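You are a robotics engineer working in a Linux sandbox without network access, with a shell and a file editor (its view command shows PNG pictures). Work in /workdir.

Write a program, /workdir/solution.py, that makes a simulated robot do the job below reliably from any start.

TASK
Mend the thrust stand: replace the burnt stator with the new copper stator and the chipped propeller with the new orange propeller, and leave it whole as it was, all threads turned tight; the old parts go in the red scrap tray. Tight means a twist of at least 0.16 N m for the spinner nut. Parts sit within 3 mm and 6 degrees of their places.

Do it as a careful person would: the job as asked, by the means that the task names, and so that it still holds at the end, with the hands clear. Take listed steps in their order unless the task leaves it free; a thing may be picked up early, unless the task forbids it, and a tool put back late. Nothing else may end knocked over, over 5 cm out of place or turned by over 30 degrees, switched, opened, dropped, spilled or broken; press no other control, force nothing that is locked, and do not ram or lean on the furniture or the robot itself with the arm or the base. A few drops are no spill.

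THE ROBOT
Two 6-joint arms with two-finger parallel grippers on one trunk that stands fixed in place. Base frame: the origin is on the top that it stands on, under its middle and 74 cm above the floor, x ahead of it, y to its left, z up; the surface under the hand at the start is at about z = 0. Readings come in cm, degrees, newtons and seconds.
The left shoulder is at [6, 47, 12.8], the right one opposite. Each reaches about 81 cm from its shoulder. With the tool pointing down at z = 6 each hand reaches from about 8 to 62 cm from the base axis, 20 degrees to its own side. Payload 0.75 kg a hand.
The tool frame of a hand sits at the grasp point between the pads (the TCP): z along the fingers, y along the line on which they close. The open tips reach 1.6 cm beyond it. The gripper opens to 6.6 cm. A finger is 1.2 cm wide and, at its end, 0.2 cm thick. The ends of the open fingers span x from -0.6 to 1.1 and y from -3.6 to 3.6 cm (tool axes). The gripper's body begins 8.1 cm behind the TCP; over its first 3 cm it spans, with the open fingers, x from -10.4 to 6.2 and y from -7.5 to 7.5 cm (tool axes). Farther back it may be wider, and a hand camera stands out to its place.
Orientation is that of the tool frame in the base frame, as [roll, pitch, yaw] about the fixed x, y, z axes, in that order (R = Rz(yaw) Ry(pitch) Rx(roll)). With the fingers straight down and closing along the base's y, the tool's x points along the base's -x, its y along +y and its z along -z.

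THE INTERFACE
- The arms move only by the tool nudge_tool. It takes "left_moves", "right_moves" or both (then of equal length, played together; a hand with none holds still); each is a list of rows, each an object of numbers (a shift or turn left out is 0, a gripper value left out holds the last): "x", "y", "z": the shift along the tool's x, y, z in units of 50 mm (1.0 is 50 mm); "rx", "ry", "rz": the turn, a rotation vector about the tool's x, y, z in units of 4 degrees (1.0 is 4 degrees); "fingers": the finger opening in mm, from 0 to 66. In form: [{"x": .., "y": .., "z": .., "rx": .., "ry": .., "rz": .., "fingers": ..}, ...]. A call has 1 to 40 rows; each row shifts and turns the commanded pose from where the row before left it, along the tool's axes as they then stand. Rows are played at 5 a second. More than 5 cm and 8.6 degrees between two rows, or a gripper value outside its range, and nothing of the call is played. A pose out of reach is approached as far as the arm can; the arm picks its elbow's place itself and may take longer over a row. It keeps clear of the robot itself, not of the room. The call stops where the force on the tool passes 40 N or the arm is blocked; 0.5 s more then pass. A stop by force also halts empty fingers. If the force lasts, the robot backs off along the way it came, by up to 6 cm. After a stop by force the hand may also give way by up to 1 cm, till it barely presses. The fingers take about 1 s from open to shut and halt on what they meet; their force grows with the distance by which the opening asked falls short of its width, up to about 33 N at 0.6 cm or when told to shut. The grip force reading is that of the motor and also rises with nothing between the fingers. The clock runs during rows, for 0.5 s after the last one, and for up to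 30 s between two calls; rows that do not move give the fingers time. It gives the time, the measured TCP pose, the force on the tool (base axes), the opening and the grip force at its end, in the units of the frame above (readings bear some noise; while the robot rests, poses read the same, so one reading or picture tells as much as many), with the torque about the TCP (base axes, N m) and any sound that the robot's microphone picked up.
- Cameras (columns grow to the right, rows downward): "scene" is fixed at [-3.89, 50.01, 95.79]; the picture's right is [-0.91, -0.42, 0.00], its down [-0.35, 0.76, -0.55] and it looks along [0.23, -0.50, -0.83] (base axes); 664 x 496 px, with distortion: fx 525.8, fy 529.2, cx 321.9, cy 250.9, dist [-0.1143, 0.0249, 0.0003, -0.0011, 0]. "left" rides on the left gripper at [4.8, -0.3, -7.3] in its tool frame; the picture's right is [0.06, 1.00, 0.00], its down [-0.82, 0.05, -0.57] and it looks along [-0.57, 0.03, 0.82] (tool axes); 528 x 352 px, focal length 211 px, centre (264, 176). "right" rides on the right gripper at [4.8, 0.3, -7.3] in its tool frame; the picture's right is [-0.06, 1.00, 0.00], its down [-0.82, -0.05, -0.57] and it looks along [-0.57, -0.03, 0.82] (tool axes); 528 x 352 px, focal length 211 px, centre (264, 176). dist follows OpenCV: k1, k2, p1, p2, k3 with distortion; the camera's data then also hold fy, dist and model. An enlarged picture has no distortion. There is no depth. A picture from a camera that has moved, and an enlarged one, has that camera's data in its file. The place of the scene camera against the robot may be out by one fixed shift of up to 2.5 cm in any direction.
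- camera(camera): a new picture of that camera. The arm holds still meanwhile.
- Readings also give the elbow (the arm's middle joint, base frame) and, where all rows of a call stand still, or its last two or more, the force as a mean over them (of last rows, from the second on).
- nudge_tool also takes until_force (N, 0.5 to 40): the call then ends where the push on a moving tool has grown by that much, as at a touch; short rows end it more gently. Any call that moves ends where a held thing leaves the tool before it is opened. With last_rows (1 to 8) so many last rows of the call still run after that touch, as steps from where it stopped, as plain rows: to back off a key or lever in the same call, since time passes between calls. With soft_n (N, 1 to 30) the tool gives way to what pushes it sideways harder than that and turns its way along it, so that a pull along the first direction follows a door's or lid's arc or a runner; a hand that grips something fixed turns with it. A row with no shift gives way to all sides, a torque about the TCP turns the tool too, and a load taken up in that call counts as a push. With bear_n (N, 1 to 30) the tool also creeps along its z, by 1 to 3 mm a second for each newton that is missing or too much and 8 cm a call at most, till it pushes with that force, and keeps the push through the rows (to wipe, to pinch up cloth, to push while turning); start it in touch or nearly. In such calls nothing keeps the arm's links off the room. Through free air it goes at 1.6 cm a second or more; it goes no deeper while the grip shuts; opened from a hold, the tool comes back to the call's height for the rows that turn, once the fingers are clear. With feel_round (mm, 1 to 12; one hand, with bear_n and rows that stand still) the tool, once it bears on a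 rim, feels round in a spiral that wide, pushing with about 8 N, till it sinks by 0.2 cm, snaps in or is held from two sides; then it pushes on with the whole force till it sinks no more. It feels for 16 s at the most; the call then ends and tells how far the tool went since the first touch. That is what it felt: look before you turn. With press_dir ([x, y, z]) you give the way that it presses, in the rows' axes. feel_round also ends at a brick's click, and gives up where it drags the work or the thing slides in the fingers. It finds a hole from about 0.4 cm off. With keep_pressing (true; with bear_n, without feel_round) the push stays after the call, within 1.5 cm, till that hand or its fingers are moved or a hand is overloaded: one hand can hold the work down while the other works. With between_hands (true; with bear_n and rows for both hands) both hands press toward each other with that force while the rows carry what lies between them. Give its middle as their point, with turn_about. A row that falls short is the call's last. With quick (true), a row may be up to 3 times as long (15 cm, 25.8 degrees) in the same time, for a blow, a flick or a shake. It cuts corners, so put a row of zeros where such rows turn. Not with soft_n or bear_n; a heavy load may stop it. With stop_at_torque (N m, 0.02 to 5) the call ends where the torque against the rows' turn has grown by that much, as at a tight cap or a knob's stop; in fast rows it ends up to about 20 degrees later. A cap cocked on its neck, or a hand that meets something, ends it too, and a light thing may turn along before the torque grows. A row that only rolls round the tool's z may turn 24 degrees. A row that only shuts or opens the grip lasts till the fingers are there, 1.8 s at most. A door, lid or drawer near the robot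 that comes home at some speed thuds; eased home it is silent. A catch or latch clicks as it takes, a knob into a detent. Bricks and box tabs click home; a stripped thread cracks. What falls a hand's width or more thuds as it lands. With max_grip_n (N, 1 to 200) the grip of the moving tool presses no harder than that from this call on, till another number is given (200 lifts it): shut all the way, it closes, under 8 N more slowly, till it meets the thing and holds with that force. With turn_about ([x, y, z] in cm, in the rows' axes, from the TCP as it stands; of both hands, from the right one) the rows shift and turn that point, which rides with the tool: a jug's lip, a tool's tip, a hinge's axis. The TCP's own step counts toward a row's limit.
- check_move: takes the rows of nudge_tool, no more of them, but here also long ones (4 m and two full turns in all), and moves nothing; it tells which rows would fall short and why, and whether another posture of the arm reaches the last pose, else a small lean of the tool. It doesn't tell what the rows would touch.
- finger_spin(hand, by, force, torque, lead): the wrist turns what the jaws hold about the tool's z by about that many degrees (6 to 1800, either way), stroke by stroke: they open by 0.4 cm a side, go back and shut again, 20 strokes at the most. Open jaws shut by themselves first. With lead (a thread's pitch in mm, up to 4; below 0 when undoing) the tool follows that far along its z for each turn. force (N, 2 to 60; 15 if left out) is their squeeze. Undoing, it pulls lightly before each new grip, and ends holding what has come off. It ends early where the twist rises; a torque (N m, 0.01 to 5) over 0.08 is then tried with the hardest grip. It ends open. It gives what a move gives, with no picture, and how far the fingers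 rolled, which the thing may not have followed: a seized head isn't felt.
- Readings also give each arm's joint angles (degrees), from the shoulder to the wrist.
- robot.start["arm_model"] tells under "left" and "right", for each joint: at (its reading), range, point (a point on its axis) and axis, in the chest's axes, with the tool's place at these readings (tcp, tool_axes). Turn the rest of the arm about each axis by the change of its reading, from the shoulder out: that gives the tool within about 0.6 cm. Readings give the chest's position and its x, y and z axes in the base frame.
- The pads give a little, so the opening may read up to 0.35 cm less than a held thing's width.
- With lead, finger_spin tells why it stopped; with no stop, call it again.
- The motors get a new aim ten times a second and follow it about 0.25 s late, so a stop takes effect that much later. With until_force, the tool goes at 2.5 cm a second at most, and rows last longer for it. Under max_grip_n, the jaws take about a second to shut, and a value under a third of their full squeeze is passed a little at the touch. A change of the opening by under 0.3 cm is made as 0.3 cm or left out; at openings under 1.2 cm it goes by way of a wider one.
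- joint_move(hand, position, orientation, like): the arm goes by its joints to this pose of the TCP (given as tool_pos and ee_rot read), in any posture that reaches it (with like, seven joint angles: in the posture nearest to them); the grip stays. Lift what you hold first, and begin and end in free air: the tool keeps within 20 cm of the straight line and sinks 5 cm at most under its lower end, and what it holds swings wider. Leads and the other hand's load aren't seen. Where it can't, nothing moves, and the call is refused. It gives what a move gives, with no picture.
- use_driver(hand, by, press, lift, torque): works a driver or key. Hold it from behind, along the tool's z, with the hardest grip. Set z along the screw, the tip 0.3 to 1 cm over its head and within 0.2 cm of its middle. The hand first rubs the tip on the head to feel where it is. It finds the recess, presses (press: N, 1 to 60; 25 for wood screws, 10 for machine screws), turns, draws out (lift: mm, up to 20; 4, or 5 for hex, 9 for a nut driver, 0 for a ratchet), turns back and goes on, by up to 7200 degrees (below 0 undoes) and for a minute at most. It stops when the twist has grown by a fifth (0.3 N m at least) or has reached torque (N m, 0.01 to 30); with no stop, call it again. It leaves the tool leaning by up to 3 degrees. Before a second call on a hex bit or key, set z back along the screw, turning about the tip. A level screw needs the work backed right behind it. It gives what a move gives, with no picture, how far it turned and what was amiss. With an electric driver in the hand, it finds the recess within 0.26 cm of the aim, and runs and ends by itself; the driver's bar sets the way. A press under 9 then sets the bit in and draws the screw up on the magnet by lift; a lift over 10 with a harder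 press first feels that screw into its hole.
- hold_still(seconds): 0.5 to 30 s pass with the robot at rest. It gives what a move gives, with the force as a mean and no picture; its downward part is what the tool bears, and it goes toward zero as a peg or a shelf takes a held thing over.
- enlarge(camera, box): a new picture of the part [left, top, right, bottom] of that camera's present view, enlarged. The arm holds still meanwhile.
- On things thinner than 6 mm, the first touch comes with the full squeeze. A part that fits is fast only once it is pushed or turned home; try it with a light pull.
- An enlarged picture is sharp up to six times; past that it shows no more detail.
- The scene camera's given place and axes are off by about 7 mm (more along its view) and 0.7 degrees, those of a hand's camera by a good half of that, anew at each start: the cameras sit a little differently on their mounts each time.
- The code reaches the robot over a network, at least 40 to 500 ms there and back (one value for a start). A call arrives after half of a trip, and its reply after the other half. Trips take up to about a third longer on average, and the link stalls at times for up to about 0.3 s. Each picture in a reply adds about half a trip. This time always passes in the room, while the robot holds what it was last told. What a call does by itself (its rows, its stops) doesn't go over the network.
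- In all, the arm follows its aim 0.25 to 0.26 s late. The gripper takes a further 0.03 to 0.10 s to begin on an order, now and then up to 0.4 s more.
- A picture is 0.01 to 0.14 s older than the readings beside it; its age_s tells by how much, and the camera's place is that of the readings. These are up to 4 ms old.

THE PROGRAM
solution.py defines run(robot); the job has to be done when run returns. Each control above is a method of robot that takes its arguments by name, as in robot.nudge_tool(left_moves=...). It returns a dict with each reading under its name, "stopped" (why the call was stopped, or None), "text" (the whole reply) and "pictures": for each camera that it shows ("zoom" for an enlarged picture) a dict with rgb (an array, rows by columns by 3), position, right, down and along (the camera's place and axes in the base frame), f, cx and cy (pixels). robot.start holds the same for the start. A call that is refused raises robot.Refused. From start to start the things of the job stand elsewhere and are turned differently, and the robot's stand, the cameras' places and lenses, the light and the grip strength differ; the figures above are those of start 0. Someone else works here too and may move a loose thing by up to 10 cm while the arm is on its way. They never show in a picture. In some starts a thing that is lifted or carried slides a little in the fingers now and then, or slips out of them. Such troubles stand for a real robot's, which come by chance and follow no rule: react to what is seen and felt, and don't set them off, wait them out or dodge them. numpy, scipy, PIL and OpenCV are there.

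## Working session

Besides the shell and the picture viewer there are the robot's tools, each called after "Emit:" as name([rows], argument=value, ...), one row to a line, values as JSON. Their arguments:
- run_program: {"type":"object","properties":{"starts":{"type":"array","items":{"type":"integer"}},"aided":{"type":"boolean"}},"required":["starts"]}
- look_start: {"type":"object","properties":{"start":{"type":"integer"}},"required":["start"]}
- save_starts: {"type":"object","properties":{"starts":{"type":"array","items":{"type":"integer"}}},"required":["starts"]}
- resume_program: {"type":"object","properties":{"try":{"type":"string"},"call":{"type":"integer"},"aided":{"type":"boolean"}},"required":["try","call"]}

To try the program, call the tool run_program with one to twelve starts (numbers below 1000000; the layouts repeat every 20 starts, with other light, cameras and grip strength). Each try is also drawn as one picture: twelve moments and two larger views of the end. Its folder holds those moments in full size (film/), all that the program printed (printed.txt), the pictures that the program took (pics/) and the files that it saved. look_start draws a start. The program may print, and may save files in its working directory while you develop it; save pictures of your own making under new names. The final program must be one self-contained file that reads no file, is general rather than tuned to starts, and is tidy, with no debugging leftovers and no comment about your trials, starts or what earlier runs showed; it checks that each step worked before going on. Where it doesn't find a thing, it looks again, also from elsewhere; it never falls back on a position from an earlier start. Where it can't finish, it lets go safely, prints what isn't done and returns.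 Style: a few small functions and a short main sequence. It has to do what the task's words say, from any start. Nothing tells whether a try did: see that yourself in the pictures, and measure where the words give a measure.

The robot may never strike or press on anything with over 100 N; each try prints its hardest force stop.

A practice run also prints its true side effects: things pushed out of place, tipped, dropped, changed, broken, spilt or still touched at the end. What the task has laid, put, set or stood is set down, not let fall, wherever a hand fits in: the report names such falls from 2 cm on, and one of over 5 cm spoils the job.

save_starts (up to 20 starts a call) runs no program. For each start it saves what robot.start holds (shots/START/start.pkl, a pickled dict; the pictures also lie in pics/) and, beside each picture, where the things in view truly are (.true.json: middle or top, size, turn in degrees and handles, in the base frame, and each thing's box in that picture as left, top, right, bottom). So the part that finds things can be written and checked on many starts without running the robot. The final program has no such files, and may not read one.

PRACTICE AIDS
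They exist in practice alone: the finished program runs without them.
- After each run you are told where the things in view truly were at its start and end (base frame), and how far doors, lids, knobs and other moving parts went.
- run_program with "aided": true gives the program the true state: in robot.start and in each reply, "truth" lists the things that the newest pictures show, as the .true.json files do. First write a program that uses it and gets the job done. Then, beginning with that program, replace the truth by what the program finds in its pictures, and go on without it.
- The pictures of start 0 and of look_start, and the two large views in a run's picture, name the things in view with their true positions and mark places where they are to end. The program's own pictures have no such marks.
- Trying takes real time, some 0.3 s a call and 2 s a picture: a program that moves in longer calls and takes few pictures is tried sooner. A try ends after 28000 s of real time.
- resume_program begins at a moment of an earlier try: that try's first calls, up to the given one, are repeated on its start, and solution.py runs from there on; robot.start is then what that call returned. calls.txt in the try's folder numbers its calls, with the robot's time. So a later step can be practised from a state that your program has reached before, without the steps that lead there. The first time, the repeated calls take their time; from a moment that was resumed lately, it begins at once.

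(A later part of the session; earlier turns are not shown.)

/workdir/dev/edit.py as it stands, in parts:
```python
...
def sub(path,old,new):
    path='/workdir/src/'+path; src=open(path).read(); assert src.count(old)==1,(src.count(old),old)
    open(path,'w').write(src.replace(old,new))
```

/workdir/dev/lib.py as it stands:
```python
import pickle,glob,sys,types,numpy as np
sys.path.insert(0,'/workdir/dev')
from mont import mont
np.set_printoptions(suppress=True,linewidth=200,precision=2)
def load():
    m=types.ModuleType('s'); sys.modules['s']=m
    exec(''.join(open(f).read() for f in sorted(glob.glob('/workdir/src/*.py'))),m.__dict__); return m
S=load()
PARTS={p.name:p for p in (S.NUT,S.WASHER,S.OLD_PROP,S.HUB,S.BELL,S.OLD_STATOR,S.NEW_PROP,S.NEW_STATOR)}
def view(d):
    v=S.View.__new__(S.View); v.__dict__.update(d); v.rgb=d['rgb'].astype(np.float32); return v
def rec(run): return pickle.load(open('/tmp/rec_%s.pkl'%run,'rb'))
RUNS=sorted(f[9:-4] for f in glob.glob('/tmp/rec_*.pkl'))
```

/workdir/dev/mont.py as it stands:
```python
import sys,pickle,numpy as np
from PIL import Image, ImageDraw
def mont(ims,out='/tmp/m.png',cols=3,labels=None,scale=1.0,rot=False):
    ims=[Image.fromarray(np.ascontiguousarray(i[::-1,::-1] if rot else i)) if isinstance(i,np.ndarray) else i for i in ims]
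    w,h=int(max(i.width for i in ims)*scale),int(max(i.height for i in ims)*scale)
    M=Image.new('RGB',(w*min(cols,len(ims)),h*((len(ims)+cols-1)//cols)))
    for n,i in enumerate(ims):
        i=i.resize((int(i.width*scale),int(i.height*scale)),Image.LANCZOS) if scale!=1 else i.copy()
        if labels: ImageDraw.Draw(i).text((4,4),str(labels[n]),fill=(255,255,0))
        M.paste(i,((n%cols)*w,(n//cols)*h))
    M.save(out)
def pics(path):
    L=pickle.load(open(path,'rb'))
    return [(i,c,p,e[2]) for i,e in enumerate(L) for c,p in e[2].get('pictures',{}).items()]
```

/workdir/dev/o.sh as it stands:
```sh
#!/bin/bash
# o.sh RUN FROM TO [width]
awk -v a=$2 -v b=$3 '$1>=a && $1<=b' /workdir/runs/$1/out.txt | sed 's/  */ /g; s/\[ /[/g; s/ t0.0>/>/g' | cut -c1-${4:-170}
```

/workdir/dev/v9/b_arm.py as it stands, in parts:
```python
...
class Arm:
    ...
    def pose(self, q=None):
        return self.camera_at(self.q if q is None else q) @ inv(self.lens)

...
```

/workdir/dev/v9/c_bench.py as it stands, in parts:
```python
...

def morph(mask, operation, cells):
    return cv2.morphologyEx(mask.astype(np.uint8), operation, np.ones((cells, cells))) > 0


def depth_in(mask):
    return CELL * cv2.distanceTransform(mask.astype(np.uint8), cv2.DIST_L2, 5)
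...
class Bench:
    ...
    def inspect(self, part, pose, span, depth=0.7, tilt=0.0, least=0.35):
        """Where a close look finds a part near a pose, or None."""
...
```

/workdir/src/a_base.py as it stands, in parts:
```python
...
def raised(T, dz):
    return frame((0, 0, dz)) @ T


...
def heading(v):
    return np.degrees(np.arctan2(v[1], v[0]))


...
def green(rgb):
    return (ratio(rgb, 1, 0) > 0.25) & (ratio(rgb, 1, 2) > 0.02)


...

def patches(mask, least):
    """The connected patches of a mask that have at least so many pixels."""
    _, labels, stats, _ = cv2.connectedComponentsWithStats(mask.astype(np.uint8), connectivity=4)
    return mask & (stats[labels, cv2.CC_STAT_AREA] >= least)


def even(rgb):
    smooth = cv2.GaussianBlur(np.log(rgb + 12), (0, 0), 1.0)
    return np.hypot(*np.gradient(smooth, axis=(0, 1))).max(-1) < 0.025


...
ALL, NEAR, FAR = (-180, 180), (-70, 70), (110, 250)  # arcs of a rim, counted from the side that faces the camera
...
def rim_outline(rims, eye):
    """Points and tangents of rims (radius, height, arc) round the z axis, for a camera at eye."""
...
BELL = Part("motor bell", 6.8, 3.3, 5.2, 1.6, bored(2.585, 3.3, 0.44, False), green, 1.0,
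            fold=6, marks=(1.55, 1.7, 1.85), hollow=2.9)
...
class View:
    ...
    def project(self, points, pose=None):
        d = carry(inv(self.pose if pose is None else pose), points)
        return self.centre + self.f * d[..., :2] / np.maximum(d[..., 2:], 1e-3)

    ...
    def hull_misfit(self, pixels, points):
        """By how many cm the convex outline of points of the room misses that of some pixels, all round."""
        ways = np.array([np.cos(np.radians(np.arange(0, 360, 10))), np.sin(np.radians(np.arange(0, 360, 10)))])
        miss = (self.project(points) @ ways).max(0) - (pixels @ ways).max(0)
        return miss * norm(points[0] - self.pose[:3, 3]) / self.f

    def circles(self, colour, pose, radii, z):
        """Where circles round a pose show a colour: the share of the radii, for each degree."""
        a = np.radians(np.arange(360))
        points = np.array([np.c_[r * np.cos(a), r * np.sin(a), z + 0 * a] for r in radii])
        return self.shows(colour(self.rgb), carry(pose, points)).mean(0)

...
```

View /tmp/m.png

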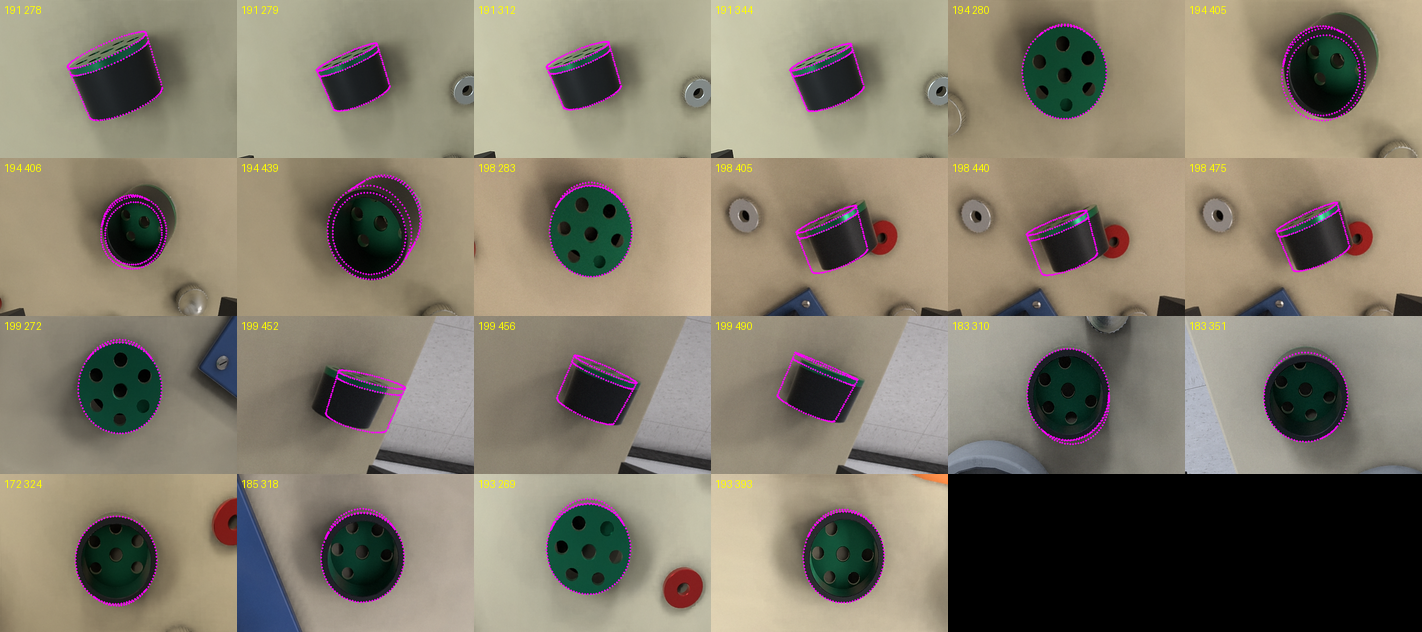

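```bash
cd /workdir; cat > dev/t_tumble2.py <<'E'
import sys; sys.path.insert(0,'/workdir/dev')
from lib import *
import time,cv2
from numpy.linalg import inv,norm
from scipy.optimize import least_squares
frame,carry=S.frame,S.carry
def blob(v,point):
    light=v.rgb.max(-1)
    mask=(light<0.45*np.percentile(light,70))|S.green(v.rgb)
    mask=cv2.morphologyEx(mask.astype(np.uint8),cv2.MORPH_CLOSE,np.ones((5,5)))
    mask=cv2.morphologyEx(mask,cv2.MORPH_OPEN,np.ones((7,7)))
    n,labels=cv2.connectedComponents(mask)
    cnt=np.bincount(labels[S.green(v.rgb)&(mask>0)],minlength=n+1)
    return (labels==cnt.argmax())&(mask>0)
ims=[];lab=[]
CAN=[(2.585,3.27,S.ALL),(2.585,0,S.ALL)]
for run,k,guess,d,t in pickle.load(open('/tmp/tumble.pkl','rb')):
    v=view(d); t0=time.time()
    m=blob(v,guess); pixels=np.argwhere(m)[:,::-1]
    pixels=cv2.convexHull(pixels.astype(np.int32))[:,0]
    middle=frame((*guess[:2],0)); pts=S.rim_outline(CAN,np.ones(3))[0]
    def posed(x):
        P=middle@frame((x[0],x[1],0),(0,0,x[2]))@frame(turn=(0,x[3],0))@frame((0,0,-1.65))
        return S.raised(P,np.hypot(P[2,0],P[2,1])*2.6+abs(P[2,2])*1.65)
    misfit=lambda x: 20*v.hull_misfit(pixels,carry(posed(x),pts))
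    fits=[least_squares(misfit,[0,0,yaw,tilt],loss='soft_l1',x_scale=[1,1,30,30],max_nfev=20) for yaw in range(0,360,90) for tilt in (25,90,155)]
    def col(P):
        cap,rim=(v.circles(S.green,P,[2.45],z).mean() for z in (3.1,0.1)); return cap-rim
    sc=[f.cost-100*col(posed(f.x)) for f in fits]
    i=np.argmin(sc); pose=posed(fits[i].x)
    print(run[-3:],k,'cost %.0f col %.2f'%(fits[i].cost,col(pose)),S.carry(pose,(0,0,1.65)),'tilt %.0f dir %.0f'%(np.degrees(np.arccos(np.clip(pose[2,2],-1,1))),S.heading(pose[:3,2])),'| truth',t['centre'],t['tilt'],t['yaw'],'%.1fs'%(time.time()-t0), np.sort(sc)[:6].round())
    im=d['rgb'].copy(); im[m^(cv2.erode(m.astype(np.uint8),np.ones((3,3)))>0)]=(255,255,0)
    for j,u in enumerate(v.project(S.carry(pose,pts))): cv2.circle(im,(int(u[0]),int(u[1])),2,(0,255,255) if j<len(pts)/2 else (255,0,255),-1)
    ims.append(im); lab.append('%s %d'%(run[-3:],k))
mont(ims,'/tmp/m.png',6,lab,0.45)
E
python3 dev/t_tumble2.py
```

```text
191 278 cost 47 col 0.78 [ 5.89 24.58  2.73] tilt 95 dir 113 | truth [6.5, 24.5, 2.6] 90 -157.0 0.4s [-30. 124. 149. 159. 162. 171.]
191 279 cost 53 col 0.73 [ 5.93 24.6   2.73] tilt 95 dir 114 | truth [6.5, 24.5, 2.6] 90 -157.0 0.4s [-19. 128. 140. 156. 156. 156.]
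191 312 cost 55 col 0.71 [ 5.92 24.61  2.71] tilt 94 dir 113 | truth [6.5, 24.5, 2.6] 90 -157.0 0.4s [-17. 133. 142. 142. 161. 161.]
191 344 cost 52 col 0.72 [ 5.89 24.6   2.73] tilt 95 dir 114 | truth [6.5, 24.5, 2.6] 90 -157.0 0.4s [-20. 128. 139. 155. 155. 162.]
194 280 cost 16 col 0.37 [  6.81 -14.     1.97] tilt 7 dir 176 | truth [7.4, -14.0, 1.7] 0 -90.0 0.4s [-21. -20.  24.  31.  43.  43.]
194 405 cost 22 col 0.30 [ 17.12 -20.46   2.55] tilt 157 dir 172 | truth [17.8, -20.5, 2.6] 155 -103.0 0.4s [-8. 46. 48. 48. 51. 57.]
194 406 cost 36 col 0.28 [ 17.14 -20.45   2.54] tilt 157 dir 171 | truth [17.8, -20.5, 2.6] 155 -103.0 0.4s [ 8.  8. 51. 58. 59. 59.]
194 439 cost 24 col 0.28 [ 17.05 -20.46   2.52] tilt 157 dir 173 | truth [17.8, -20.5, 2.6] 155 -103.0 0.3s [-4. 46. 50. 50. 50. 52.]
198 283 cost 48 col 0.46 [  5.39 -19.54   2.03] tilt 9 dir 170 | truth [6.0, -19.6, 1.7] 0 -75.0 0.4s [ 2.  2. 58. 59. 93. 96.]
198 405 cost 113 col 0.50 [ 17.44 -20.58   2.69] tilt 93 dir -101 | truth [18.3, -21.1, 2.5] 90 -7.0 0.4s [ 63.  69. 145. 152. 185. 185.]
198 440 cost 54 col 0.48 [ 17.64 -20.69   2.63] tilt 91 dir -96 | truth [18.3, -21.1, 2.5] 90 -7.0 0.4s [  6. 100. 149. 149. 151. 153.]
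198 475 cost 113 col 0.76 [ 17.42 -20.57   2.74] tilt 95 dir -100 | truth [18.3, -21.1, 2.5] 90 -7.0 0.4s [ 36.  74. 136. 136. 174. 175.]
199 272 cost 20 col 0.08 [ 45.68 -18.09   1.83] tilt 4 dir -131 | truth [45.0, -17.4, 1.7] 0 -89.0 0.4s [11. 12. 12. 16. 16. 31.]
199 452 cost 77 col 0.90 [55.72 51.47  2.71] tilt 94 dir 174 | truth [54.6, 52.3, 2.6] 90 85.0 0.3s [-13. 148. 149. 158. 162. 168.]
199 456 cost 74 col 0.91 [55.73 51.46  2.72] tilt 94 dir 174 | truth [54.6, 52.3, 2.6] 90 85.0 0.3s [-17. 150. 152. 160. 161. 169.]
199 490 cost 78 col 0.90 [55.77 51.44  2.72] tilt 94 dir 174 | truth [54.6, 52.3, 2.6] 90 85.0 0.3s [-13. 164. 166. 172. 179. 180.]
183 310 cost 28 col 0.30 [5.69 8.54 1.89] tilt 175 dir -36 | truth [5.2, 8.5, 1.7] 180 -140.0 0.3s [-2. -1.  2.  9. 48. 55.]
183 351 cost 41 col 0.36 [-3.94 11.72  2.02] tilt 171 dir -98 | truth [-4.3, 11.8, 1.7] 180 -149.0 0.4s [ 5.  9. 10. 11. 64. 66.]
172 324 cost 31 col 0.36 [13.45  6.95  1.86] tilt 175 dir -88 | truth [14.7, 7.4, 1.7] 180 106.0 0.4s [-5. -5. -4. 17. 58. 58.]
185 318 cost 33 col 0.38 [16.36 -3.19  2.03] tilt 171 dir 10 | truth [17.3, -3.1, 1.8] 180 -83.0 0.4s [-5. -3.  6. 27. 65. 65.]
193 269 cost 12 col 0.08 [14.63 11.61  1.87] tilt 5 dir 91 | truth [14.0, 11.6, 1.7] 0 -112.0 0.4s [ 4.  4.  4.  7. 23. 24.]
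193 393 cost 24 col 0.34 [13.93 -6.2   1.91] tilt 174 dir -0 | truth [13.1, -6.2, 1.7] 180 42.0 0.4s [-10.  -9.  17.  21.  55.  64.]
```

View /tmp/m.png

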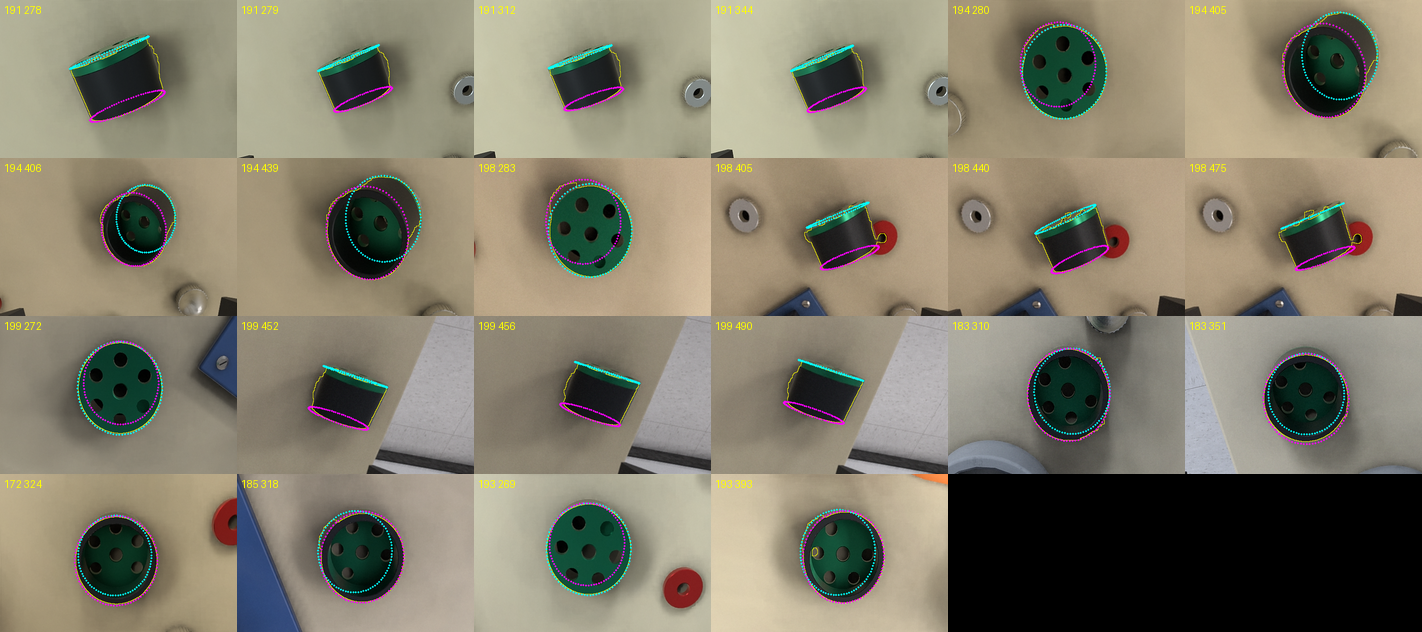

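```bash
cd /workdir; for r in 194 191; do echo == $r; grep -n "emulated" runs/028_start$r/out.txt | head; done; dev/o.sh 028_start194 396 445 200 | head -60; cat dev/dry.py; cat dev/flip.py
```

```text
== 194
118: 264      ! settle Lost('emulated slip at [  7.00 -19.00   4.00]')
119: 264      ! set_down Lost('emulated slip at [  7.00 -19.00   4.00]')
183: 390      ! slide_on Lost('emulated slip at [  7.00 -19.00  19.00]')
== 191
118: 262      ! set_down Lost('emulated slip at [  7.00  21.00   6.00]')
 402 > find motor bell (view, view, view) t=
 402 sightings motor bell (view, view, view) <[6.64 -18.85 0.00] 0.0> -> (<[19.00 -20.50 0.00] 0.0>) 
 405 inspect motor bell <[19.00 -20.50 0.00] 0.0> 1.600 -> None score 0.28 truth [17.80 -20.50 0.95] yaw -103.0 tilt 155
 406 inspect motor bell <[19.00 -20.50 0.00] 0.0> 3.000 -> None score 0.33 truth [17.80 -20.50 0.95] yaw -103.0 tilt 155
 407 sightings motor bell (view) <[19.00 -20.50 0.00] 0.0> -> (<[18.50 -20.50 0.00] 0.0>) 
 436 sightings motor bell [12] <[6.64 -18.85 0.00] 0.0> -> (<[18.50 -20.50 0.00] 0.0>) 
 439 inspect motor bell <[18.50 -20.50 0.00] 0.0> 1.600 -> None score 0.30 truth [17.80 -20.50 0.95] yaw -103.0 tilt 155
 440 inspect motor bell <[18.50 -20.50 0.00] 0.0> 3.000 -> None score 0.34 truth [17.80 -20.50 0.95] yaw -103.0 tilt 155
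 441 sightings motor bell (view) <[18.50 -20.50 0.00] 0.0> -> (<[18.00 -21.00 0.00] 0.0>) 
"""dry.py SEEDS: kinematic dry runs of the whole job on the recorded maps, with parts moved and dropped at random"""
import sys; sys.path.insert(0,'/workdir/dev')
import pickle,io,contextlib,numpy as np,time
from lib import S,PARTS
from numpy.linalg import norm,inv
import os; FLIP=os.environ.get('FLIP')
BODY=np.array([(x,y,z) for x in(-10.4,6.2) for y in(-7.5,7.5) for z in(-8.1,-11)])*[1,.8,1]
def one(arg):
    lay,seed=arg; st=pickle.load(open('/tmp/state_%02d.pkl'%lay,'rb')); rng=np.random.default_rng(seed*100+lay)
    class R: start=st['start']; Refused=RuntimeError
    J=S.Job(R()); J.stand,J.tray,J.blocked=st['stand'],st['tray'],st['blocked'].copy(); J.places={PARTS[k]:v for k,v in st['places'].items()}
    mos=S.mosaic; full=J.blocked.copy()
    for p in(S.NEW_PROP,S.NEW_STATOR): full|=S.covered(J.places[p],p.half*[1,1])
    S.mosaic=lambda *a,**k:~full; J.draw_map([]); S.mosaic=mos; J.blocked=st['blocked'].copy()
    for a,d in zip(J.arms,st['arms']):
        for k in('q','aim','error','lens','bias'): setattr(a,k,d[k])
        J.seen[a]=J.stand
    wall=S.GRID[~J.blocked][:,1].min()-0.5; notes=[]; step=['']; worst={}
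    lf=np.c_[st['leaflet'],np.zeros(len(st['leaflet']))]
    def note(k,d,T):
        if d<worst.get(k,(99,))[0]: worst[k]=(round(float(d),1),step[0],T[:3,3].round().astype(int).tolist())
    A=S.Arm
    def follow(s,path,free=True):
        for q in path:
            T=s.pose(q); sp=s.part.spine(T@s.held) if s.part else np.empty((0,3))
            pts=np.vstack([S.carry(T,BODY),S.carry(T,[S.TIP]),sp]); note('wall',pts[:,1].min()-wall,T)
            d=S.clearance(T,s.gap,lf)
            if len(sp): d=min(d,S.cdist(sp,lf[:,:3]).min()-1); note('load-pole',S.cdist(sp,S.POLE).min()-2.3,T)
            note('table',S.carry(T,BODY/[1,.8,1])[:,2].min(),T); note('leaflet',d,T); note('pole',S.clearance(T,s.gap,np.c_[S.POLE,np.full(len(S.POLE),2.3)]),T)
            note('limit',np.minimum(q-S.LOW,S.HIGH-q).min()+5,T)
            if len(sp)>1 and S.apart(T@s.held,J.stand)>3:
                top=max([14.2]+[p[2,3]+k.height for k,p in J.places.items() if J.on_shaft(p) and k is not s.part]); note('blade-shaft',S.cdist(sp-[0,0,.5],[[*J.stand[:2,3],z] for z in np.arange(7,top+.1,.5)]).min()-1,T)
            if len(sp)>1: note('blade-table',sp[:,2].min()+.5,T)
        s.q=s.aim=path[-1]; return True
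    A.follow=follow
    def fingers(s,gap): s.part=None; s.gap=gap
    def shut(s,part): s.part=part; s.gap=part.width
    def roll(s,to,*a,**k): s.q=s.aim=np.r_[s.q[:5],-s.sign*to]; s.reply=dict(stopped='torque'); return True
    A.fingers,A.shut_on,A.roll=fingers,shut,roll; A.look=lambda s,*a,**k:None
    truth=dict(J.places); moved=set()
    def displace(part,around,r):
        taken=J.blocked|J.taken(part)
        for _ in range(200):
            a=rng.uniform(0,6.28); p=S.frame((*(around[:2,3]+rng.uniform(3,r)*np.array([np.cos(a),np.sin(a)])),0),(0,0,S.heading(around[:3,0])+rng.uniform(-30,30)))
            if not (taken&S.covered(p,part.half+1.5)).any() and -28<p[0,3]<70: truth[part]=p; notes.append('%s->%s'%(part.name.split()[-1],p[:2,3].round().astype(int))); return
        truth[part]=J.places[part]
    def inspect(part,pose,*a,**k):
        if J.arm.part is part:
            if seed and part not in moved and rng.random()<0.04 and not J.on_shaft(pose) and pose[2,3]>1:
                moved.add(part); J.arm.part=None; displace(part,pose,14); raise S.Lost('slip')
            return pose
        if a[0]==1.2 and pose is J.places[part] and step[0].startswith('mount') and seed and part not in moved and rng.random()<0.3:
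            moved.add(part); displace(part,pose,10); return None
        return pose
    J.inspect=inspect; J.sight_shaft=lambda *a:True; J.still_free=lambda *a:True; J.confirm_hanging=lambda:False
    J.sightings=lambda part,*a:[truth[part]]; cos=J.confirm_on_shaft; J.confirm_on_shaft=lambda part:J.on_shaft(J.places[part]) and cos(part) and not lost[0]
    lost=[False]; fa=J.find_again
    def fa2(part):
        lost[0]=True
        try: fa(part)
        finally: lost[0]=False
    J.find_again=fa2
    J.comes_off=lambda:not step[0].startswith('mount'); J.grip_nut0=J.grip_nut
    def gn(g,a):
        r=J.grip_nut0(g,a); return S.raised(r,13.2-r[2,3])
    J.grip_nut=gn; J.overturned=lambda:False
    out=io.StringIO(); ok=True
    with contextlib.redirect_stdout(out):
        try:
            J.arm=J.nearest(J.places[S.NEW_STATOR])
            for act,part in S.STEPS:
                step[0]=act+' '+part.name.split()[-1]; getattr(J,act)(part)
                if FLIP and part is S.BELL:
                    step[0]='flip'; J.turn_over(); J.unload(); J.withdraw(); raise StopIteration
            J.withdraw()
        except StopIteration: pass
        except S.Failed as e: ok=False; print('FAILED',step[0],e)
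    lim=dict(table=1.2,wall=2,leaflet=1.5,pole=1.0,limit=3.5); lim.update({'load-pole':1,'blade-shaft':0.5,'blade-table':0.8})
    bad={k:v for k,v in worst.items() if v[0]<lim[k]}
    tr=[l.replace('Trying again: ','') for l in out.getvalue().split('\n') if l and 'moved' not in l and 'slip' not in l]
    return lay,seed,bad,tr[:2]+tr[2:][-1:],notes
if __name__=='__main__':
    from multiprocessing import Pool
    a,b=map(int,sys.argv[1:3]); lays=list(map(int,sys.argv[3:])) or range(20); n=0
    for r in Pool(2,maxtasksperchild=1).imap(one,[(l,s) for s in range(a,b) for l in lays]):
        n+=1
        if r[2] or r[3]: print(*r,flush=True)
    print(n,'runs')


# ---- dev: turn the bell upside down once it has been put aside ----
_trace(Job, 'turn_over', True); _trace(Job, 'overturned', extra=lambda s, r: 'truth %s' % LOG.truth.get('motor bell'))
_aside = Job.put_aside
def _aside2(self, part):
    _aside(self, part)
    if part is BELL and not getattr(self, '_flipped', 0):
        self._flipped = 1
        self.turn_over(); self.unload()
        pick = self.pick
        def _pick(*a):
            self.pick = pick; raise Lost('emulated')
        self.pick = _pick
        _aside(self, part)
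Job.put_aside = _aside2
```

```bash
cd /workdir; grep -h "shut_on motor bell" runs/026_start17[23]/out.txt runs/026_start18[45]/out.txt | cut -c1-150; grep -A22 "> turn_over" runs/028_start193/out.txt | cut -c1-190
```

```text
 246    shut_on motor bell -> None at <[ 33.80   1.38   8.45] 149.2 t10.2> gap 5.14 F [2.2, -2.4, -0.2] M -0.03
 269    shut_on motor bell -> None at <[ 12.16  13.51   1.39] -1.1 t0.1> gap 5.14 F [-1.1, 1.0, 8.9] M 0.0
 282    shut_on motor bell -> None at <[ 38.52   1.53  35.17] -36.4 t89.4> gap 5.14 F [-4.0, -5.9, 0.4] M 0.24
 339      shut_on motor bell -> None at <[ 13.44   6.91   1.57] 4.1 t0.3> gap 5.04 F [0.6, 0.0, 0.5] M -0.01
 354      shut_on motor bell -> None at <[ 38.60   1.27  35.93] -171.9 t89.2> gap 5.02 F [-4.3, -5.1, 0.0] M 0.17
 406    shut_on motor bell -> None at <[ 13.67   6.91   1.48] -0.7 t0.7> gap 5.14 F [1.2, -4.3, -0.8] M 0.0
 543    shut_on motor bell -> None at <[  6.81  17.07   1.43] -56.9 t10.1> gap 5.11 F [1.5, 4.0, 4.0] M 0.0
 256    shut_on motor bell -> None at <[ 35.61   2.22   8.35] 150.6 t9.8> gap 5.13 F [-4.0, 3.4, 3.0] M -0.05
 289    shut_on motor bell -> None at <[ 48.97  39.91   1.65] 58.5 t0.9> gap 5.17 F [5.8, -1.0, -0.1] M -0.01
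 303    shut_on motor bell -> None at <[ 37.90   1.66  36.27] -60.8 t89.6> gap 5.13 F [-6.4, -7.3, -0.3] M 0.06
 342      shut_on motor bell -> None at <[18.34 -5.59  1.33] 40.4 t0.2> gap 5.05 F [1.6, 2.5, 8.9] M -0.01
 356      shut_on motor bell -> None at <[38.58 -1.97 36.10] 173.0 t89.0> gap 5.02 F [-3.7, 4.0, -0.2] M -0.04
 405    shut_on motor bell -> None at <[ 53.87  38.46   1.33] 0.7 t0.1> gap 5.13 F [4.3, -1.5, -0.2] M 0.01
 510    shut_on motor bell -> None at <[ 54.02  38.34   1.48] 90.5 t10.8> gap 5.13 F [2.3, -0.3, 0.2] M -0.03
 305    shut_on motor bell -> None at <[10.61 -8.19  8.44] -1.4 t10.1> gap 5.13 F [0.2, 0.8, 7.9] M 0.05
 335    shut_on motor bell -> None at <[24.84 -8.10  1.77] 1.1 t19.4> gap 5.13 F [1.0, 0.4, -0.2] M 0.05
 350    shut_on motor bell -> None at <[38.31 -1.30 36.05] 47.7 t89.3> gap 5.13 F [-5.9, 5.3, -0.2] M 0.02
 394      shut_on motor bell -> None at <[24.47 -3.48  1.66] 150.8 t20.4> gap 5.13 F [-0.7, -2.8, 3.1] M 0.04
 410      shut_on motor bell -> None at <[37.83 -1.37 36.91] 21.2 t89.7> gap 5.13 F [-5.2, 4.6, 0.2] M -0.13
 463    shut_on motor bell -> None at <[24.40 -3.30  1.52] -179.8 t0.3> gap 5.13 F [2.1, 2.7, -0.2] M 0.0
 491    shut_on motor bell -> None at <[24.36 -3.20  1.74] -1.5 t20.0> gap 5.13 F [-1.0, -2.4, -0.7] M 0.03
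 594    shut_on motor bell -> None at <[24.50 -8.02  1.82] -2.7 t19.8> gap 5.15 F [-1.9, -5.7, 0.4] M 0.03
 243    shut_on motor bell -> None at <[28.92 -7.88  8.26] -0.3 t0.2> gap 5.12 F [2.0, 2.8, 9.3] M -0.04
 265    shut_on motor bell -> None at <[  2.47 -18.58   1.46] 30.1 t0.1> gap 5.12 F [1.6, -1.9, 6.5] M -0.02
 279    shut_on motor bell -> None at <[38.21 -1.53 36.24] 140.0 t89.4> gap 5.12 F [-6.7, 5.2, 0.4] M 0.1
 334      shut_on motor bell -> None at <[16.10 -2.87  1.68] 77.5 t0.4> gap 5.06 F [0.6, 1.8, 0.2] M -0.01
 348      shut_on motor bell -> None at <[37.85 -1.59 36.44] 172.2 t89.8> gap 5.06 F [-6.1, 5.0, -0.5] M 0.14
 396    shut_on motor bell -> None at <[16.06 -2.77  1.48] 58.9 t0.2> gap 5.12 F [1.2, 3.6, 12.8] M 0.02
 501    shut_on motor bell -> None at <[  2.57 -18.60   1.59] -27.9 t0.2> gap 5.12 F [0.7, 1.6, 11.7] M -0.04
 394    > turn_over t=
 394      free_spot motor bell -> <[ 14.50   6.50   0.00] 0.0 t0.0> 
 394      plan motor bell <[ 14.50   6.50   0.00] 0.0 t0.0> (left, right) -> (left, <[ 0.53  0.00  3.28] -0.0 t10.0>) 
 401      inspect motor bell <[13.77 -6.14 -0.04] 10.6 t0.0> 1.200 -> <[13.76 -6.17  0.00] 32.7 t0.0> score 0.57 truth [13.10 -6.20  0.05] yaw 42.0 tilt 180
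 405      inspect motor bell <[13.76 -6.17  0.00] 32.7 t0.0> 0.500 -> <[13.72 -6.16  0.00] 39.8 t0.0> score 0.55 truth [13.10 -6.20  0.05] yaw 42.0 tilt 180
 408      settle <[14.13 -5.82  3.28] 39.8 t10.0> -> None miss [-0.03  0.03 -0.02] tilt 0.6 F [1.7, -5.9, -2.1]
 409      shut_on motor bell -> None at <[13.70 -6.14  1.73] 40.1 t9.7> gap 5.12 F [2.0, -4.7, -0.6] M 0.01
 411      inspect motor bell <[13.77 -6.28  1.91] 39.7 t0.5> 0.700 0.900 1.500 -> <[13.68 -6.30  1.95] 46.6 t0.3> score 0.49 truth [13.10 -6.30  1.95] yaw 42.0 tilt 179
 419      inspect motor bell <[ 38.14   3.07  41.79] -180.0 t89.5> 2.500 -> <[ 38.01   2.56  41.88] -178.8 t89.3> score 0.63 truth [ 37.50   1.00  40.45] yaw 0.0 tilt 90
 421      inspect motor bell <[ 38.01   2.56  41.88] -178.8 t89.3> 1.200 -> <[ 38.12   2.61  41.82] 0.3 t89.8> score 0.77 truth [ 37.50   1.00  40.45] yaw 0.0 tilt 90
 423      inspect motor bell <[ 38.12   2.61  41.82] 0.3 t89.8> 0.600 -> <[ 38.13   2.55  41.85] 0.1 t89.8> score 0.76 truth [ 37.50   1.00  40.45] yaw 0.0 tilt 90
 425      shut_on motor bell -> None at <[ 38.14   0.98  41.91] -3.3 t89.6> gap 5.12 F [-3.5, -6.2, 0.1] M 0.28
 428    > set_down free_spot t=765.9
 428      free_spot motor bell -> <[ 14.50   6.50   0.00] 0.0 t0.0> 
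 430      still_free <[ 14.50   6.50   0.00] 90.0 t0.0> -> True 
 433      inspect motor bell <[ 14.43   6.39   4.22] 89.8 t0.2> 0.700 0.900 1.500 -> <[ 14.56   6.43   4.17] 65.5 t0.8> score 0.77 truth [ 14.00   6.30   4.35] yaw 94.0 tilt 0
 437      settle <[ 14.67   6.60   3.32] 30.6 t0.5> 0.200 0.500 -> None miss [ 0.07  0.02 -0.16] tilt 0.3 F [-0.2, 4.4, -0.1]
 440      inspect motor bell <[ 14.50   6.50   0.00] 90.0 t0.0> 1.200 -> <[14.54  6.60 -0.12] 90.0 t0.0> score 0.76 truth [ 14.10   6.50   0.05] yaw 119.0 tilt 0
 440    set_down -> True 
 440    > find_again motor bell t=
 460      > find motor bell (view, view, view) t=
 460        sightings motor bell (view, view, view) <[ 14.55   6.66   0.00] 0.0 t0.0> -> (<[ 14.50   7.00   0.00] 0.0 t0.0>) 
 466        inspect motor bell <[ 14.50   7.00   0.00] 0.0 t0.0> 1.600 -> <[ 14.65   6.57   0.10] 29.3 t0.0> score 0.75 truth [ 14.10   6.50   0.05] yaw 119.0 tilt 0
```

```bash
cd /workdir; cp dev/v9/*.py src/; cat dev/edit.py; python3 - <<'E'
import sys; sys.path.insert(0,'/workdir/dev')
from edit import *
A,C,D='/workdir/src/a_base.py','/workdir/src/c_bench.py','/workdir/src/d_job.py'
import inspect; print(inspect.signature(sub), inspect.signature(swap))
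E
grep -n "BELL_CAP" src/*.py; tail -12 src/a_base.py
```

```text
import re
def swap(path,name,new):
    path='/workdir/src/'+path; src=open(path).read()
    m=re.search(r'^    def %s\(.*?(?=\n\n    (def|#|@) ?|\n\n\n|\Z)'%name,src,re.S|re.M); assert m,name
    tail=src[m.end():]
    open(path,'w').write(src[:m.start()]+new.strip('\n')+(tail if tail else '\n'))
def sub(path,old,new):
    path='/workdir/src/'+path; src=open(path).read(); assert src.count(old)==1,(src.count(old),old)
    open(path,'w').write(src.replace(old,new))
(path, old, new) (path, name, new)
src/a_base.py:246:BELL_CAP = [(2.585, 3.27, ALL), (2.585, 2.85, ALL)]
src/c_bench.py:240:        pixels, cap = np.argwhere(patches(green(view.rgb), 1000))[:, ::-1], rim_outline(BELL_CAP, np.ones(3))[0]
    def twist(self, part, pose):
        """By how much a part is turned against a pose, as far as its looks tell."""
        angles = np.radians(np.arange(360))
        share = self.circles(part.colour, pose, part.marks, part.height - (0.55 if part.blade else 0.05))
        share *= np.cos(angles) ** 2 if part.blade else 1  # the fingers stand beside the blades
        return np.angle(share @ np.exp(1j * part.fold * angles), deg=True) / part.fold

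    def recognise(self, part, pose, span, depth, tilt, least):
        """The pose of a part near a guess; None if its shape scores too low or its colour does not bear it out."""
        pose, score = self.locate(part.outline, pose, span, depth, tilt)
        coloured = self.circles(part.sheen or part.colour, pose, [part.face], part.height - 0.05).mean()
        return pose if score > least and coloured > 0.25 else None
```

```bash
cd /workdir; python3 - <<'E'
import sys; sys.path.insert(0,'/workdir/dev')
from edit import *
sub('c_bench.py','''def morph(mask, operation, cells):
    return cv2.morphologyEx(mask.astype(np.uint8), operation, np.ones((cells, cells))) > 0


''','')
sub('a_base.py','''def patches(mask, least):''','''def morph(mask, operation, cells):
    return cv2.morphologyEx(mask.astype(np.uint8), operation, np.ones((cells, cells))) > 0


def patches(mask, least):''')
sub('a_base.py','''def even(rgb):''','''def bell_patch(rgb):
    """Of the dark or green patches of a picture, the one that holds the most green."""
    light, cap = rgb.max(-1), green(rgb)
    mask = morph(morph(cap | (light < 0.45 * np.percentile(light, 70)), cv2.MORPH_CLOSE, 5), cv2.MORPH_OPEN, 7)
    labels = cv2.connectedComponents(mask.astype(np.uint8))[1]
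    return mask & (labels == np.bincount(labels[mask & cap], minlength=1).argmax())


def even(rgb):''')
sub('a_base.py','''BELL_CAP = [(2.585, 3.27, ALL), (2.585, 2.85, ALL)]
''','''BELL_CAP, BELL_FOOT = [(2.585, 3.27, ALL), (2.585, 2.85, ALL)], [(2.5, 0, ALL)]
''')
open('/workdir/src/a_base.py','a').write('''
    def fit_bell(self, mask, rims, middle, tilts):
        """The bell's pose near a middle at which the convex outline of these rims fits a mask, and its misfit."""
        if not mask.any():
            return None, np.inf
        pixels, points = cv2.convexHull(cv2.findNonZero(mask.astype(np.uint8)))[:, 0], rim_outline(rims, np.ones(3))[0]
        foot = frame((0, 0, -BELL.height / 2))
        posed = lambda x: middle @ frame(x[:3], (0, 0, x[3])) @ frame(turn=(0, x[4], 0)) @ foot
        misfit = lambda x: np.r_[20 * self.hull_misfit(pixels, carry(posed(x), points)), 5 * x[:3]]
        greens = lambda x, z: self.circles(green, posed(x), [2.45], z).mean()
        fits = [least_squares(misfit, [0, 0, 0, yaw, tilt], loss="soft_l1", x_scale=[1, 1, 1, 30, 30], max_nfev=25)
                for yaw, tilt in product(range(0, 360, 60), tilts)]
        best = min(fits, key=lambda fit: fit.cost + 100 * (greens(fit.x, 0.1) - greens(fit.x, 3.1)))
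        return posed(best.x), best.cost
''')
E
cat > dev/t_tumble.py <<'E'
import sys; sys.path.insert(0,'/workdir/dev')
from lib import *
import time,cv2
ims=[];lab=[]
for run,k,guess,d,t in pickle.load(open('/tmp/tumble.pkl','rb')):
    v=view(d); t0=time.time(); m=S.bell_patch(v.rgb); rims=S.BELL_CAP+S.BELL_FOOT
    pose,cost=v.fit_bell(m,rims,S.frame((*guess[:2],2.5)),(25,90,155))
    print(run[-3:],k,'cost %.0f'%cost,S.carry(pose,(0,0,1.65)),'tilt %.0f dir %.0f'%(np.degrees(np.arccos(np.clip(pose[2,2],-1,1))),S.heading(pose[:3,2])),'| truth',t['centre'],t['tilt'],t['yaw'],'%.1fs'%(time.time()-t0))
    im=d['rgb'].copy(); im[m^(cv2.erode(m.astype(np.uint8),np.ones((3,3)))>0)]=(255,255,0); pts=S.rim_outline(rims,np.ones(3))[0]
    for j,u in enumerate(v.project(S.carry(pose,pts))): cv2.circle(im,(int(u[0]),int(u[1])),2,(0,255,255) if pts[j,2]>1 else (255,0,255),-1)
    ims.append(im); lab.append('%s %d'%(run[-3:],k))
mont(ims,'/tmp/m.png',6,lab,0.45)
E
python3 dev/t_tumble.py; grep -h "confirm_hanging" runs/*/out.txt | cut -c1-200 | grep -c True;  grep -H "confirm_hanging" runs/*/out.txt | grep True | cut -c1-220
```

```text
191 278 cost 11 [ 5.85 24.44  2.01] tilt 93 dir 113 | truth [6.5, 24.5, 2.6] 90 -157.0 0.3s
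191 279 cost 20 [ 5.86 24.42  1.96] tilt 93 dir 113 | truth [6.5, 24.5, 2.6] 90 -157.0 0.3s
191 312 cost 26 [ 5.85 24.43  1.98] tilt 93 dir 113 | truth [6.5, 24.5, 2.6] 90 -157.0 0.3s
191 344 cost 18 [ 5.83 24.43  1.98] tilt 93 dir 113 | truth [6.5, 24.5, 2.6] 90 -157.0 0.3s
194 280 cost 13 [  6.81 -13.96   1.73] tilt 10 dir 161 | truth [7.4, -14.0, 1.7] 0 -90.0 0.3s
194 405 cost 36 [ 17.13 -20.6    3.62] tilt 164 dir 163 | truth [17.8, -20.5, 2.6] 155 -103.0 0.3s
194 406 cost 54 [ 17.29 -20.45   2.46] tilt 138 dir 170 | truth [17.8, -20.5, 2.6] 155 -103.0 0.4s
194 439 cost 36 [ 17.05 -20.59   3.47] tilt 163 dir 164 | truth [17.8, -20.5, 2.6] 155 -103.0 0.4s
198 283 cost 38 [  5.42 -19.43   1.41] tilt 16 dir 160 | truth [6.0, -19.6, 1.7] 0 -75.0 0.3s
198 405 cost 120 [ 17.51 -20.58   2.58] tilt 92 dir -100 | truth [18.3, -21.1, 2.5] 90 -7.0 0.3s
198 440 cost 31 [ 17.66 -20.55   1.98] tilt 91 dir -98 | truth [18.3, -21.1, 2.5] 90 -7.0 0.3s
198 475 cost 119 [ 17.46 -20.57   2.77] tilt 95 dir -99 | truth [18.3, -21.1, 2.5] 90 -7.0 0.3s
199 272 cost 6 [ 45.96 -17.87   1.47] tilt 17 dir -139 | truth [45.0, -17.4, 1.7] 0 -89.0 0.4s
199 452 cost 21 [55.93 51.89  1.63] tilt 92 dir 175 | truth [54.6, 52.3, 2.6] 90 85.0 0.3s
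199 456 cost 21 [55.92 51.86  1.68] tilt 92 dir 175 | truth [54.6, 52.3, 2.6] 90 85.0 0.3s
199 490 cost 20 [55.92 51.88  1.63] tilt 92 dir 175 | truth [54.6, 52.3, 2.6] 90 85.0 0.3s
183 310 cost 33 [5.72 8.59 2.73] tilt 171 dir -36 | truth [5.2, 8.5, 1.7] 180 -140.0 0.3s
183 351 cost 14 [-4.11 11.64  1.93] tilt 164 dir -127 | truth [-4.3, 11.8, 1.7] 180 -149.0 0.4s
172 324 cost 5 [13.51  6.99  2.08] tilt 173 dir -60 | truth [14.7, 7.4, 1.7] 180 106.0 0.4s
185 318 cost 23 [16.34 -3.18  2.23] tilt 169 dir 7 | truth [17.3, -3.1, 1.8] 180 -83.0 0.4s
193 269 cost 7 [14.76 11.63  1.57] tilt 5 dir 152 | truth [14.0, 11.6, 1.7] 0 -112.0 0.3s
193 393 cost 25 [13.9  -6.23  2.45] tilt 173 dir -0 | truth [13.1, -6.2, 1.7] 180 42.0 0.4s
28
runs/022_start13/out.txt: 253      confirm_hanging -> True <[ 36.14   2.37  11.77] 17.7 t50.4> truth {'name': 'motor bell', 'centre': [35.5, 2.2, 12.1], 'size': [5.2, 5.2, 3.3], 'yaw': -87.0, 'tilt': 51, 'foot_top_z': [8
runs/022_start14/out.txt: 331      confirm_hanging -> True <[28.80 -2.70 11.76] 145.4 t50.9> truth {'name': 'motor bell', 'centre': [29.5, -2.6, 12.1], 'size': [5.2, 5.2, 3.3], 'yaw': -107.0, 'tilt': 52, 'foot_top_z': [8
runs/022_start15/out.txt: 392      confirm_hanging -> True <[27.87 -6.78 11.85] 148.3 t50.7> truth {'name': 'motor bell', 'centre': [29.4, -7.7, 12.1], 'size': [5.2, 5.2, 3.3], 'yaw': -101.0, 'tilt': 52, 'foot_top_z': [8
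runs/022_start16/out.txt: 261      confirm_hanging -> True <[29.87 -2.13 11.25] 28.1 t61.3> truth {'name': 'motor bell', 'centre': [30.5, -2.8, 12.1], 'size': [5.2, 5.2, 3.3], 'yaw': -81.0, 'tilt': 51, 'foot_top_z': [8.3
runs/022_start16/out.txt: 271      confirm_hanging -> True <[29.85 -2.13 11.29] 27.5 t60.8> truth {'name': 'motor bell', 'centre': [30.5, -2.8, 12.1], 'size': [5.2, 5.2, 3.3], 'yaw': -82.0, 'tilt': 51, 'foot_top_z': [8.3
runs/022_start16/out.txt: 281      confirm_hanging -> True <[29.91 -2.07 11.14] 27.1 t61.3> truth {'name': 'motor bell', 'centre': [30.5, -2.8, 12.1], 'size': [5.2, 5.2, 3.3], 'yaw': -82.0, 'tilt': 51, 'foot_top_z': [8.3
runs/022_start16/out.txt: 291      confirm_hanging -> True <[29.86 -2.10 11.19] 27.5 t61.2> truth {'name': 'motor bell', 'centre': [30.5, -2.8, 12.1], 'size': [5.2, 5.2, 3.3], 'yaw': -82.0, 'tilt': 51, 'foot_top_z': [8.3
runs/022_start16/out.txt: 301      confirm_hanging -> True <[29.86 -2.11 11.22] 27.3 t61.4> truth {'name': 'motor bell', 'centre': [30.5, -2.8, 12.1], 'size': [5.2, 5.2, 3.3], 'yaw': -82.0, 'tilt': 51, 'foot_top_z': [8.3
runs/022_start16/out.txt: 311      confirm_hanging -> True <[29.89 -2.10 11.20] 27.2 t61.3> truth {'name': 'motor bell', 'centre': [30.5, -2.8, 12.1], 'size': [5.2, 5.2, 3.3], 'yaw': -82.0, 'tilt': 51, 'foot_top_z': [8.3
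runs/022_start16/out.txt: 321      confirm_hanging -> True <[29.87 -2.14 11.30] 27.7 t60.5> truth {'name': 'motor bell', 'centre': [30.5, -2.8, 12.1], 'size': [5.2, 5.2, 3.3], 'yaw': -82.0, 'tilt': 51, 'foot_top_z': [8.3
runs/022_start16/out.txt: 331      confirm_hanging -> True <[29.90 -2.15 11.27] 27.7 t60.5> truth {'name': 'motor bell', 'centre': [30.5, -2.8, 12.1], 'size': [5.2, 5.2, 3.3], 'yaw': -82.0, 'tilt': 51, 'foot_top_z': [8.3
runs/022_start16/out.txt: 341      confirm_hanging -> True <[29.85 -2.09 11.18] 27.3 t61.2> truth {'name': 'motor bell', 'centre': [30.5, -2.8, 12.1], 'size': [5.2, 5.2, 3.3], 'yaw': -82.0, 'tilt': 51, 'foot_top_z': [8.3
runs/022_start17/out.txt: 255      confirm_hanging -> True <[35.38 -3.21 11.60] -21.7 t49.6> truth {'name': 'motor bell', 'centre': [35.5, -3.3, 12.1], 'size': [5.2, 5.2, 3.3], 'yaw': -97.0, 'tilt': 51, 'foot_top_z': [8.
runs/022_start2/out.txt: 261      confirm_hanging -> True <[ 24.09   2.55  11.88] 100.8 t50.2> truth {'name': 'motor bell', 'centre': [25.0, 2.6, 12.1], 'size': [5.2, 5.2, 3.3], 'yaw': -100.0, 'tilt': 51, 'foot_top_z': [
runs/022_start4/out.txt: 322      confirm_hanging -> True <[10.52 -7.53 11.70] 74.7 t50.2> truth {'name': 'motor bell', 'centre': [10.0, -7.4, 12.1], 'size': [5.2, 5.2, 3.3], 'yaw': -83.0, 'tilt': 51, 'foot_top_z': [8.6,
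runs/022_start6/out.txt: 395      confirm_hanging -> True <[ 32.54   3.07  11.80] 45.4 t49.8> truth {'name': 'motor bell', 'centre': [30.4, 2.4, 12.1], 'size': [5.2, 5.2, 3.3], 'yaw': -77.0, 'tilt': 51, 'foot_top_z': [8.
runs/022_start9/out.txt: 246      confirm_hanging -> True <[30.16 -7.91 11.35] 52.1 t58.6> truth {'name': 'motor bell', 'centre': [30.3, -7.5, 12.0], 'size': [5.2, 5.2, 3.3], 'yaw': -76.0, 'tilt': 51, 'foot_top_z': [8.2,
runs/022_start9/out.txt: 256      confirm_hanging -> True <[30.20 -7.88 11.32] 52.2 t58.2> truth {'name': 'motor bell', 'centre': [30.3, -7.5, 12.0], 'size': [5.2, 5.2, 3.3], 'yaw': -76.0, 'tilt': 51, 'foot_top_z': [8.2,
runs/022_start9/out.txt: 266      confirm_hanging -> True <[30.19 -7.91 11.38] 52.2 t58.5> truth {'name': 'motor bell', 'centre': [30.3, -7.5, 12.0], 'size': [5.2, 5.2, 3.3], 'yaw': -76.0, 'tilt': 51, 'foot_top_z': [8.2,
runs/022_start9/out.txt: 276      confirm_hanging -> True <[30.19 -7.89 11.31] 52.3 t58.3> truth {'name': 'motor bell', 'centre': [30.3, -7.5, 12.0], 'size': [5.2, 5.2, 3.3], 'yaw': -76.0, 'tilt': 51, 'foot_top_z': [8.2,
runs/022_start9/out.txt: 293      confirm_hanging -> True <[30.24 -7.70 11.91] 52.3 t50.7> truth {'name': 'motor bell', 'centre': [30.3, -7.5, 12.0], 'size': [5.2, 5.2, 3.3], 'yaw': -76.0, 'tilt': 51, 'foot_top_z': [8.2,
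runs/022_start9/out.txt: 308      confirm_hanging -> True <[30.16 -7.91 11.41] 52.1 t58.7> truth {'name': 'motor bell', 'centre': [30.3, -7.5, 12.0], 'size': [5.2, 5.2, 3.3], 'yaw': -76.0, 'tilt': 51, 'foot_top_z': [8.2,
runs/023_start14/out.txt: 267      confirm_hanging -> True <[28.92 -2.57 11.82] 115.1 t49.5> truth {'name': 'motor bell', 'centre': [29.6, -2.5, 12.0], 'size': [5.2, 5.2, 3.3], 'yaw': -98.0, 'tilt': 51, 'foot_top_z': [8.
runs/023_start16/out.txt: 274      confirm_hanging -> True <[29.27 -1.92 11.87] 132.7 t49.9> truth {'name': 'motor bell', 'centre': [29.6, -2.6, 12.0], 'size': [5.2, 5.2, 3.3], 'yaw': -98.0, 'tilt': 51, 'foot_top_z': [8.
runs/023_start18/out.txt: 266      confirm_hanging -> True <[28.32 -7.19 11.93] 169.3 t50.6> truth {'name': 'motor bell', 'centre': [29.4, -7.9, 12.1], 'size': [5.2, 5.2, 3.3], 'yaw': -94.0, 'tilt': 51, 'foot_top_z': [8.
runs/023_start18/out.txt: 292      confirm_hanging -> True <[28.35 -7.00 11.93] 161.8 t50.6> truth {'name': 'motor bell', 'centre': [29.5, -7.7, 12.1], 'size': [5.2, 5.2, 3.3], 'yaw': -99.0, 'tilt': 51, 'foot_top_z': [8.
runs/023_start9/out.txt: 248      confirm_hanging -> True <[30.13 -7.88 11.86] 83.7 t54.4> truth {'name': 'motor bell', 'centre': [30.1, -7.4, 12.1], 'size': [5.2, 5.2, 3.3], 'yaw': -74.0, 'tilt': 51, 'foot_top_z': [8.6,
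runs/028_start196/out.txt: 462      confirm_hanging -> True <[29.04 -2.23 11.86] 149.8 t50.3> truth {'name': 'motor bell', 'centre': [29.5, -2.7, 12.1], 'size': [5.2, 5.2, 3.3], 'yaw': -97.0, 'tilt': 51, 'foot_top_z': [8
```

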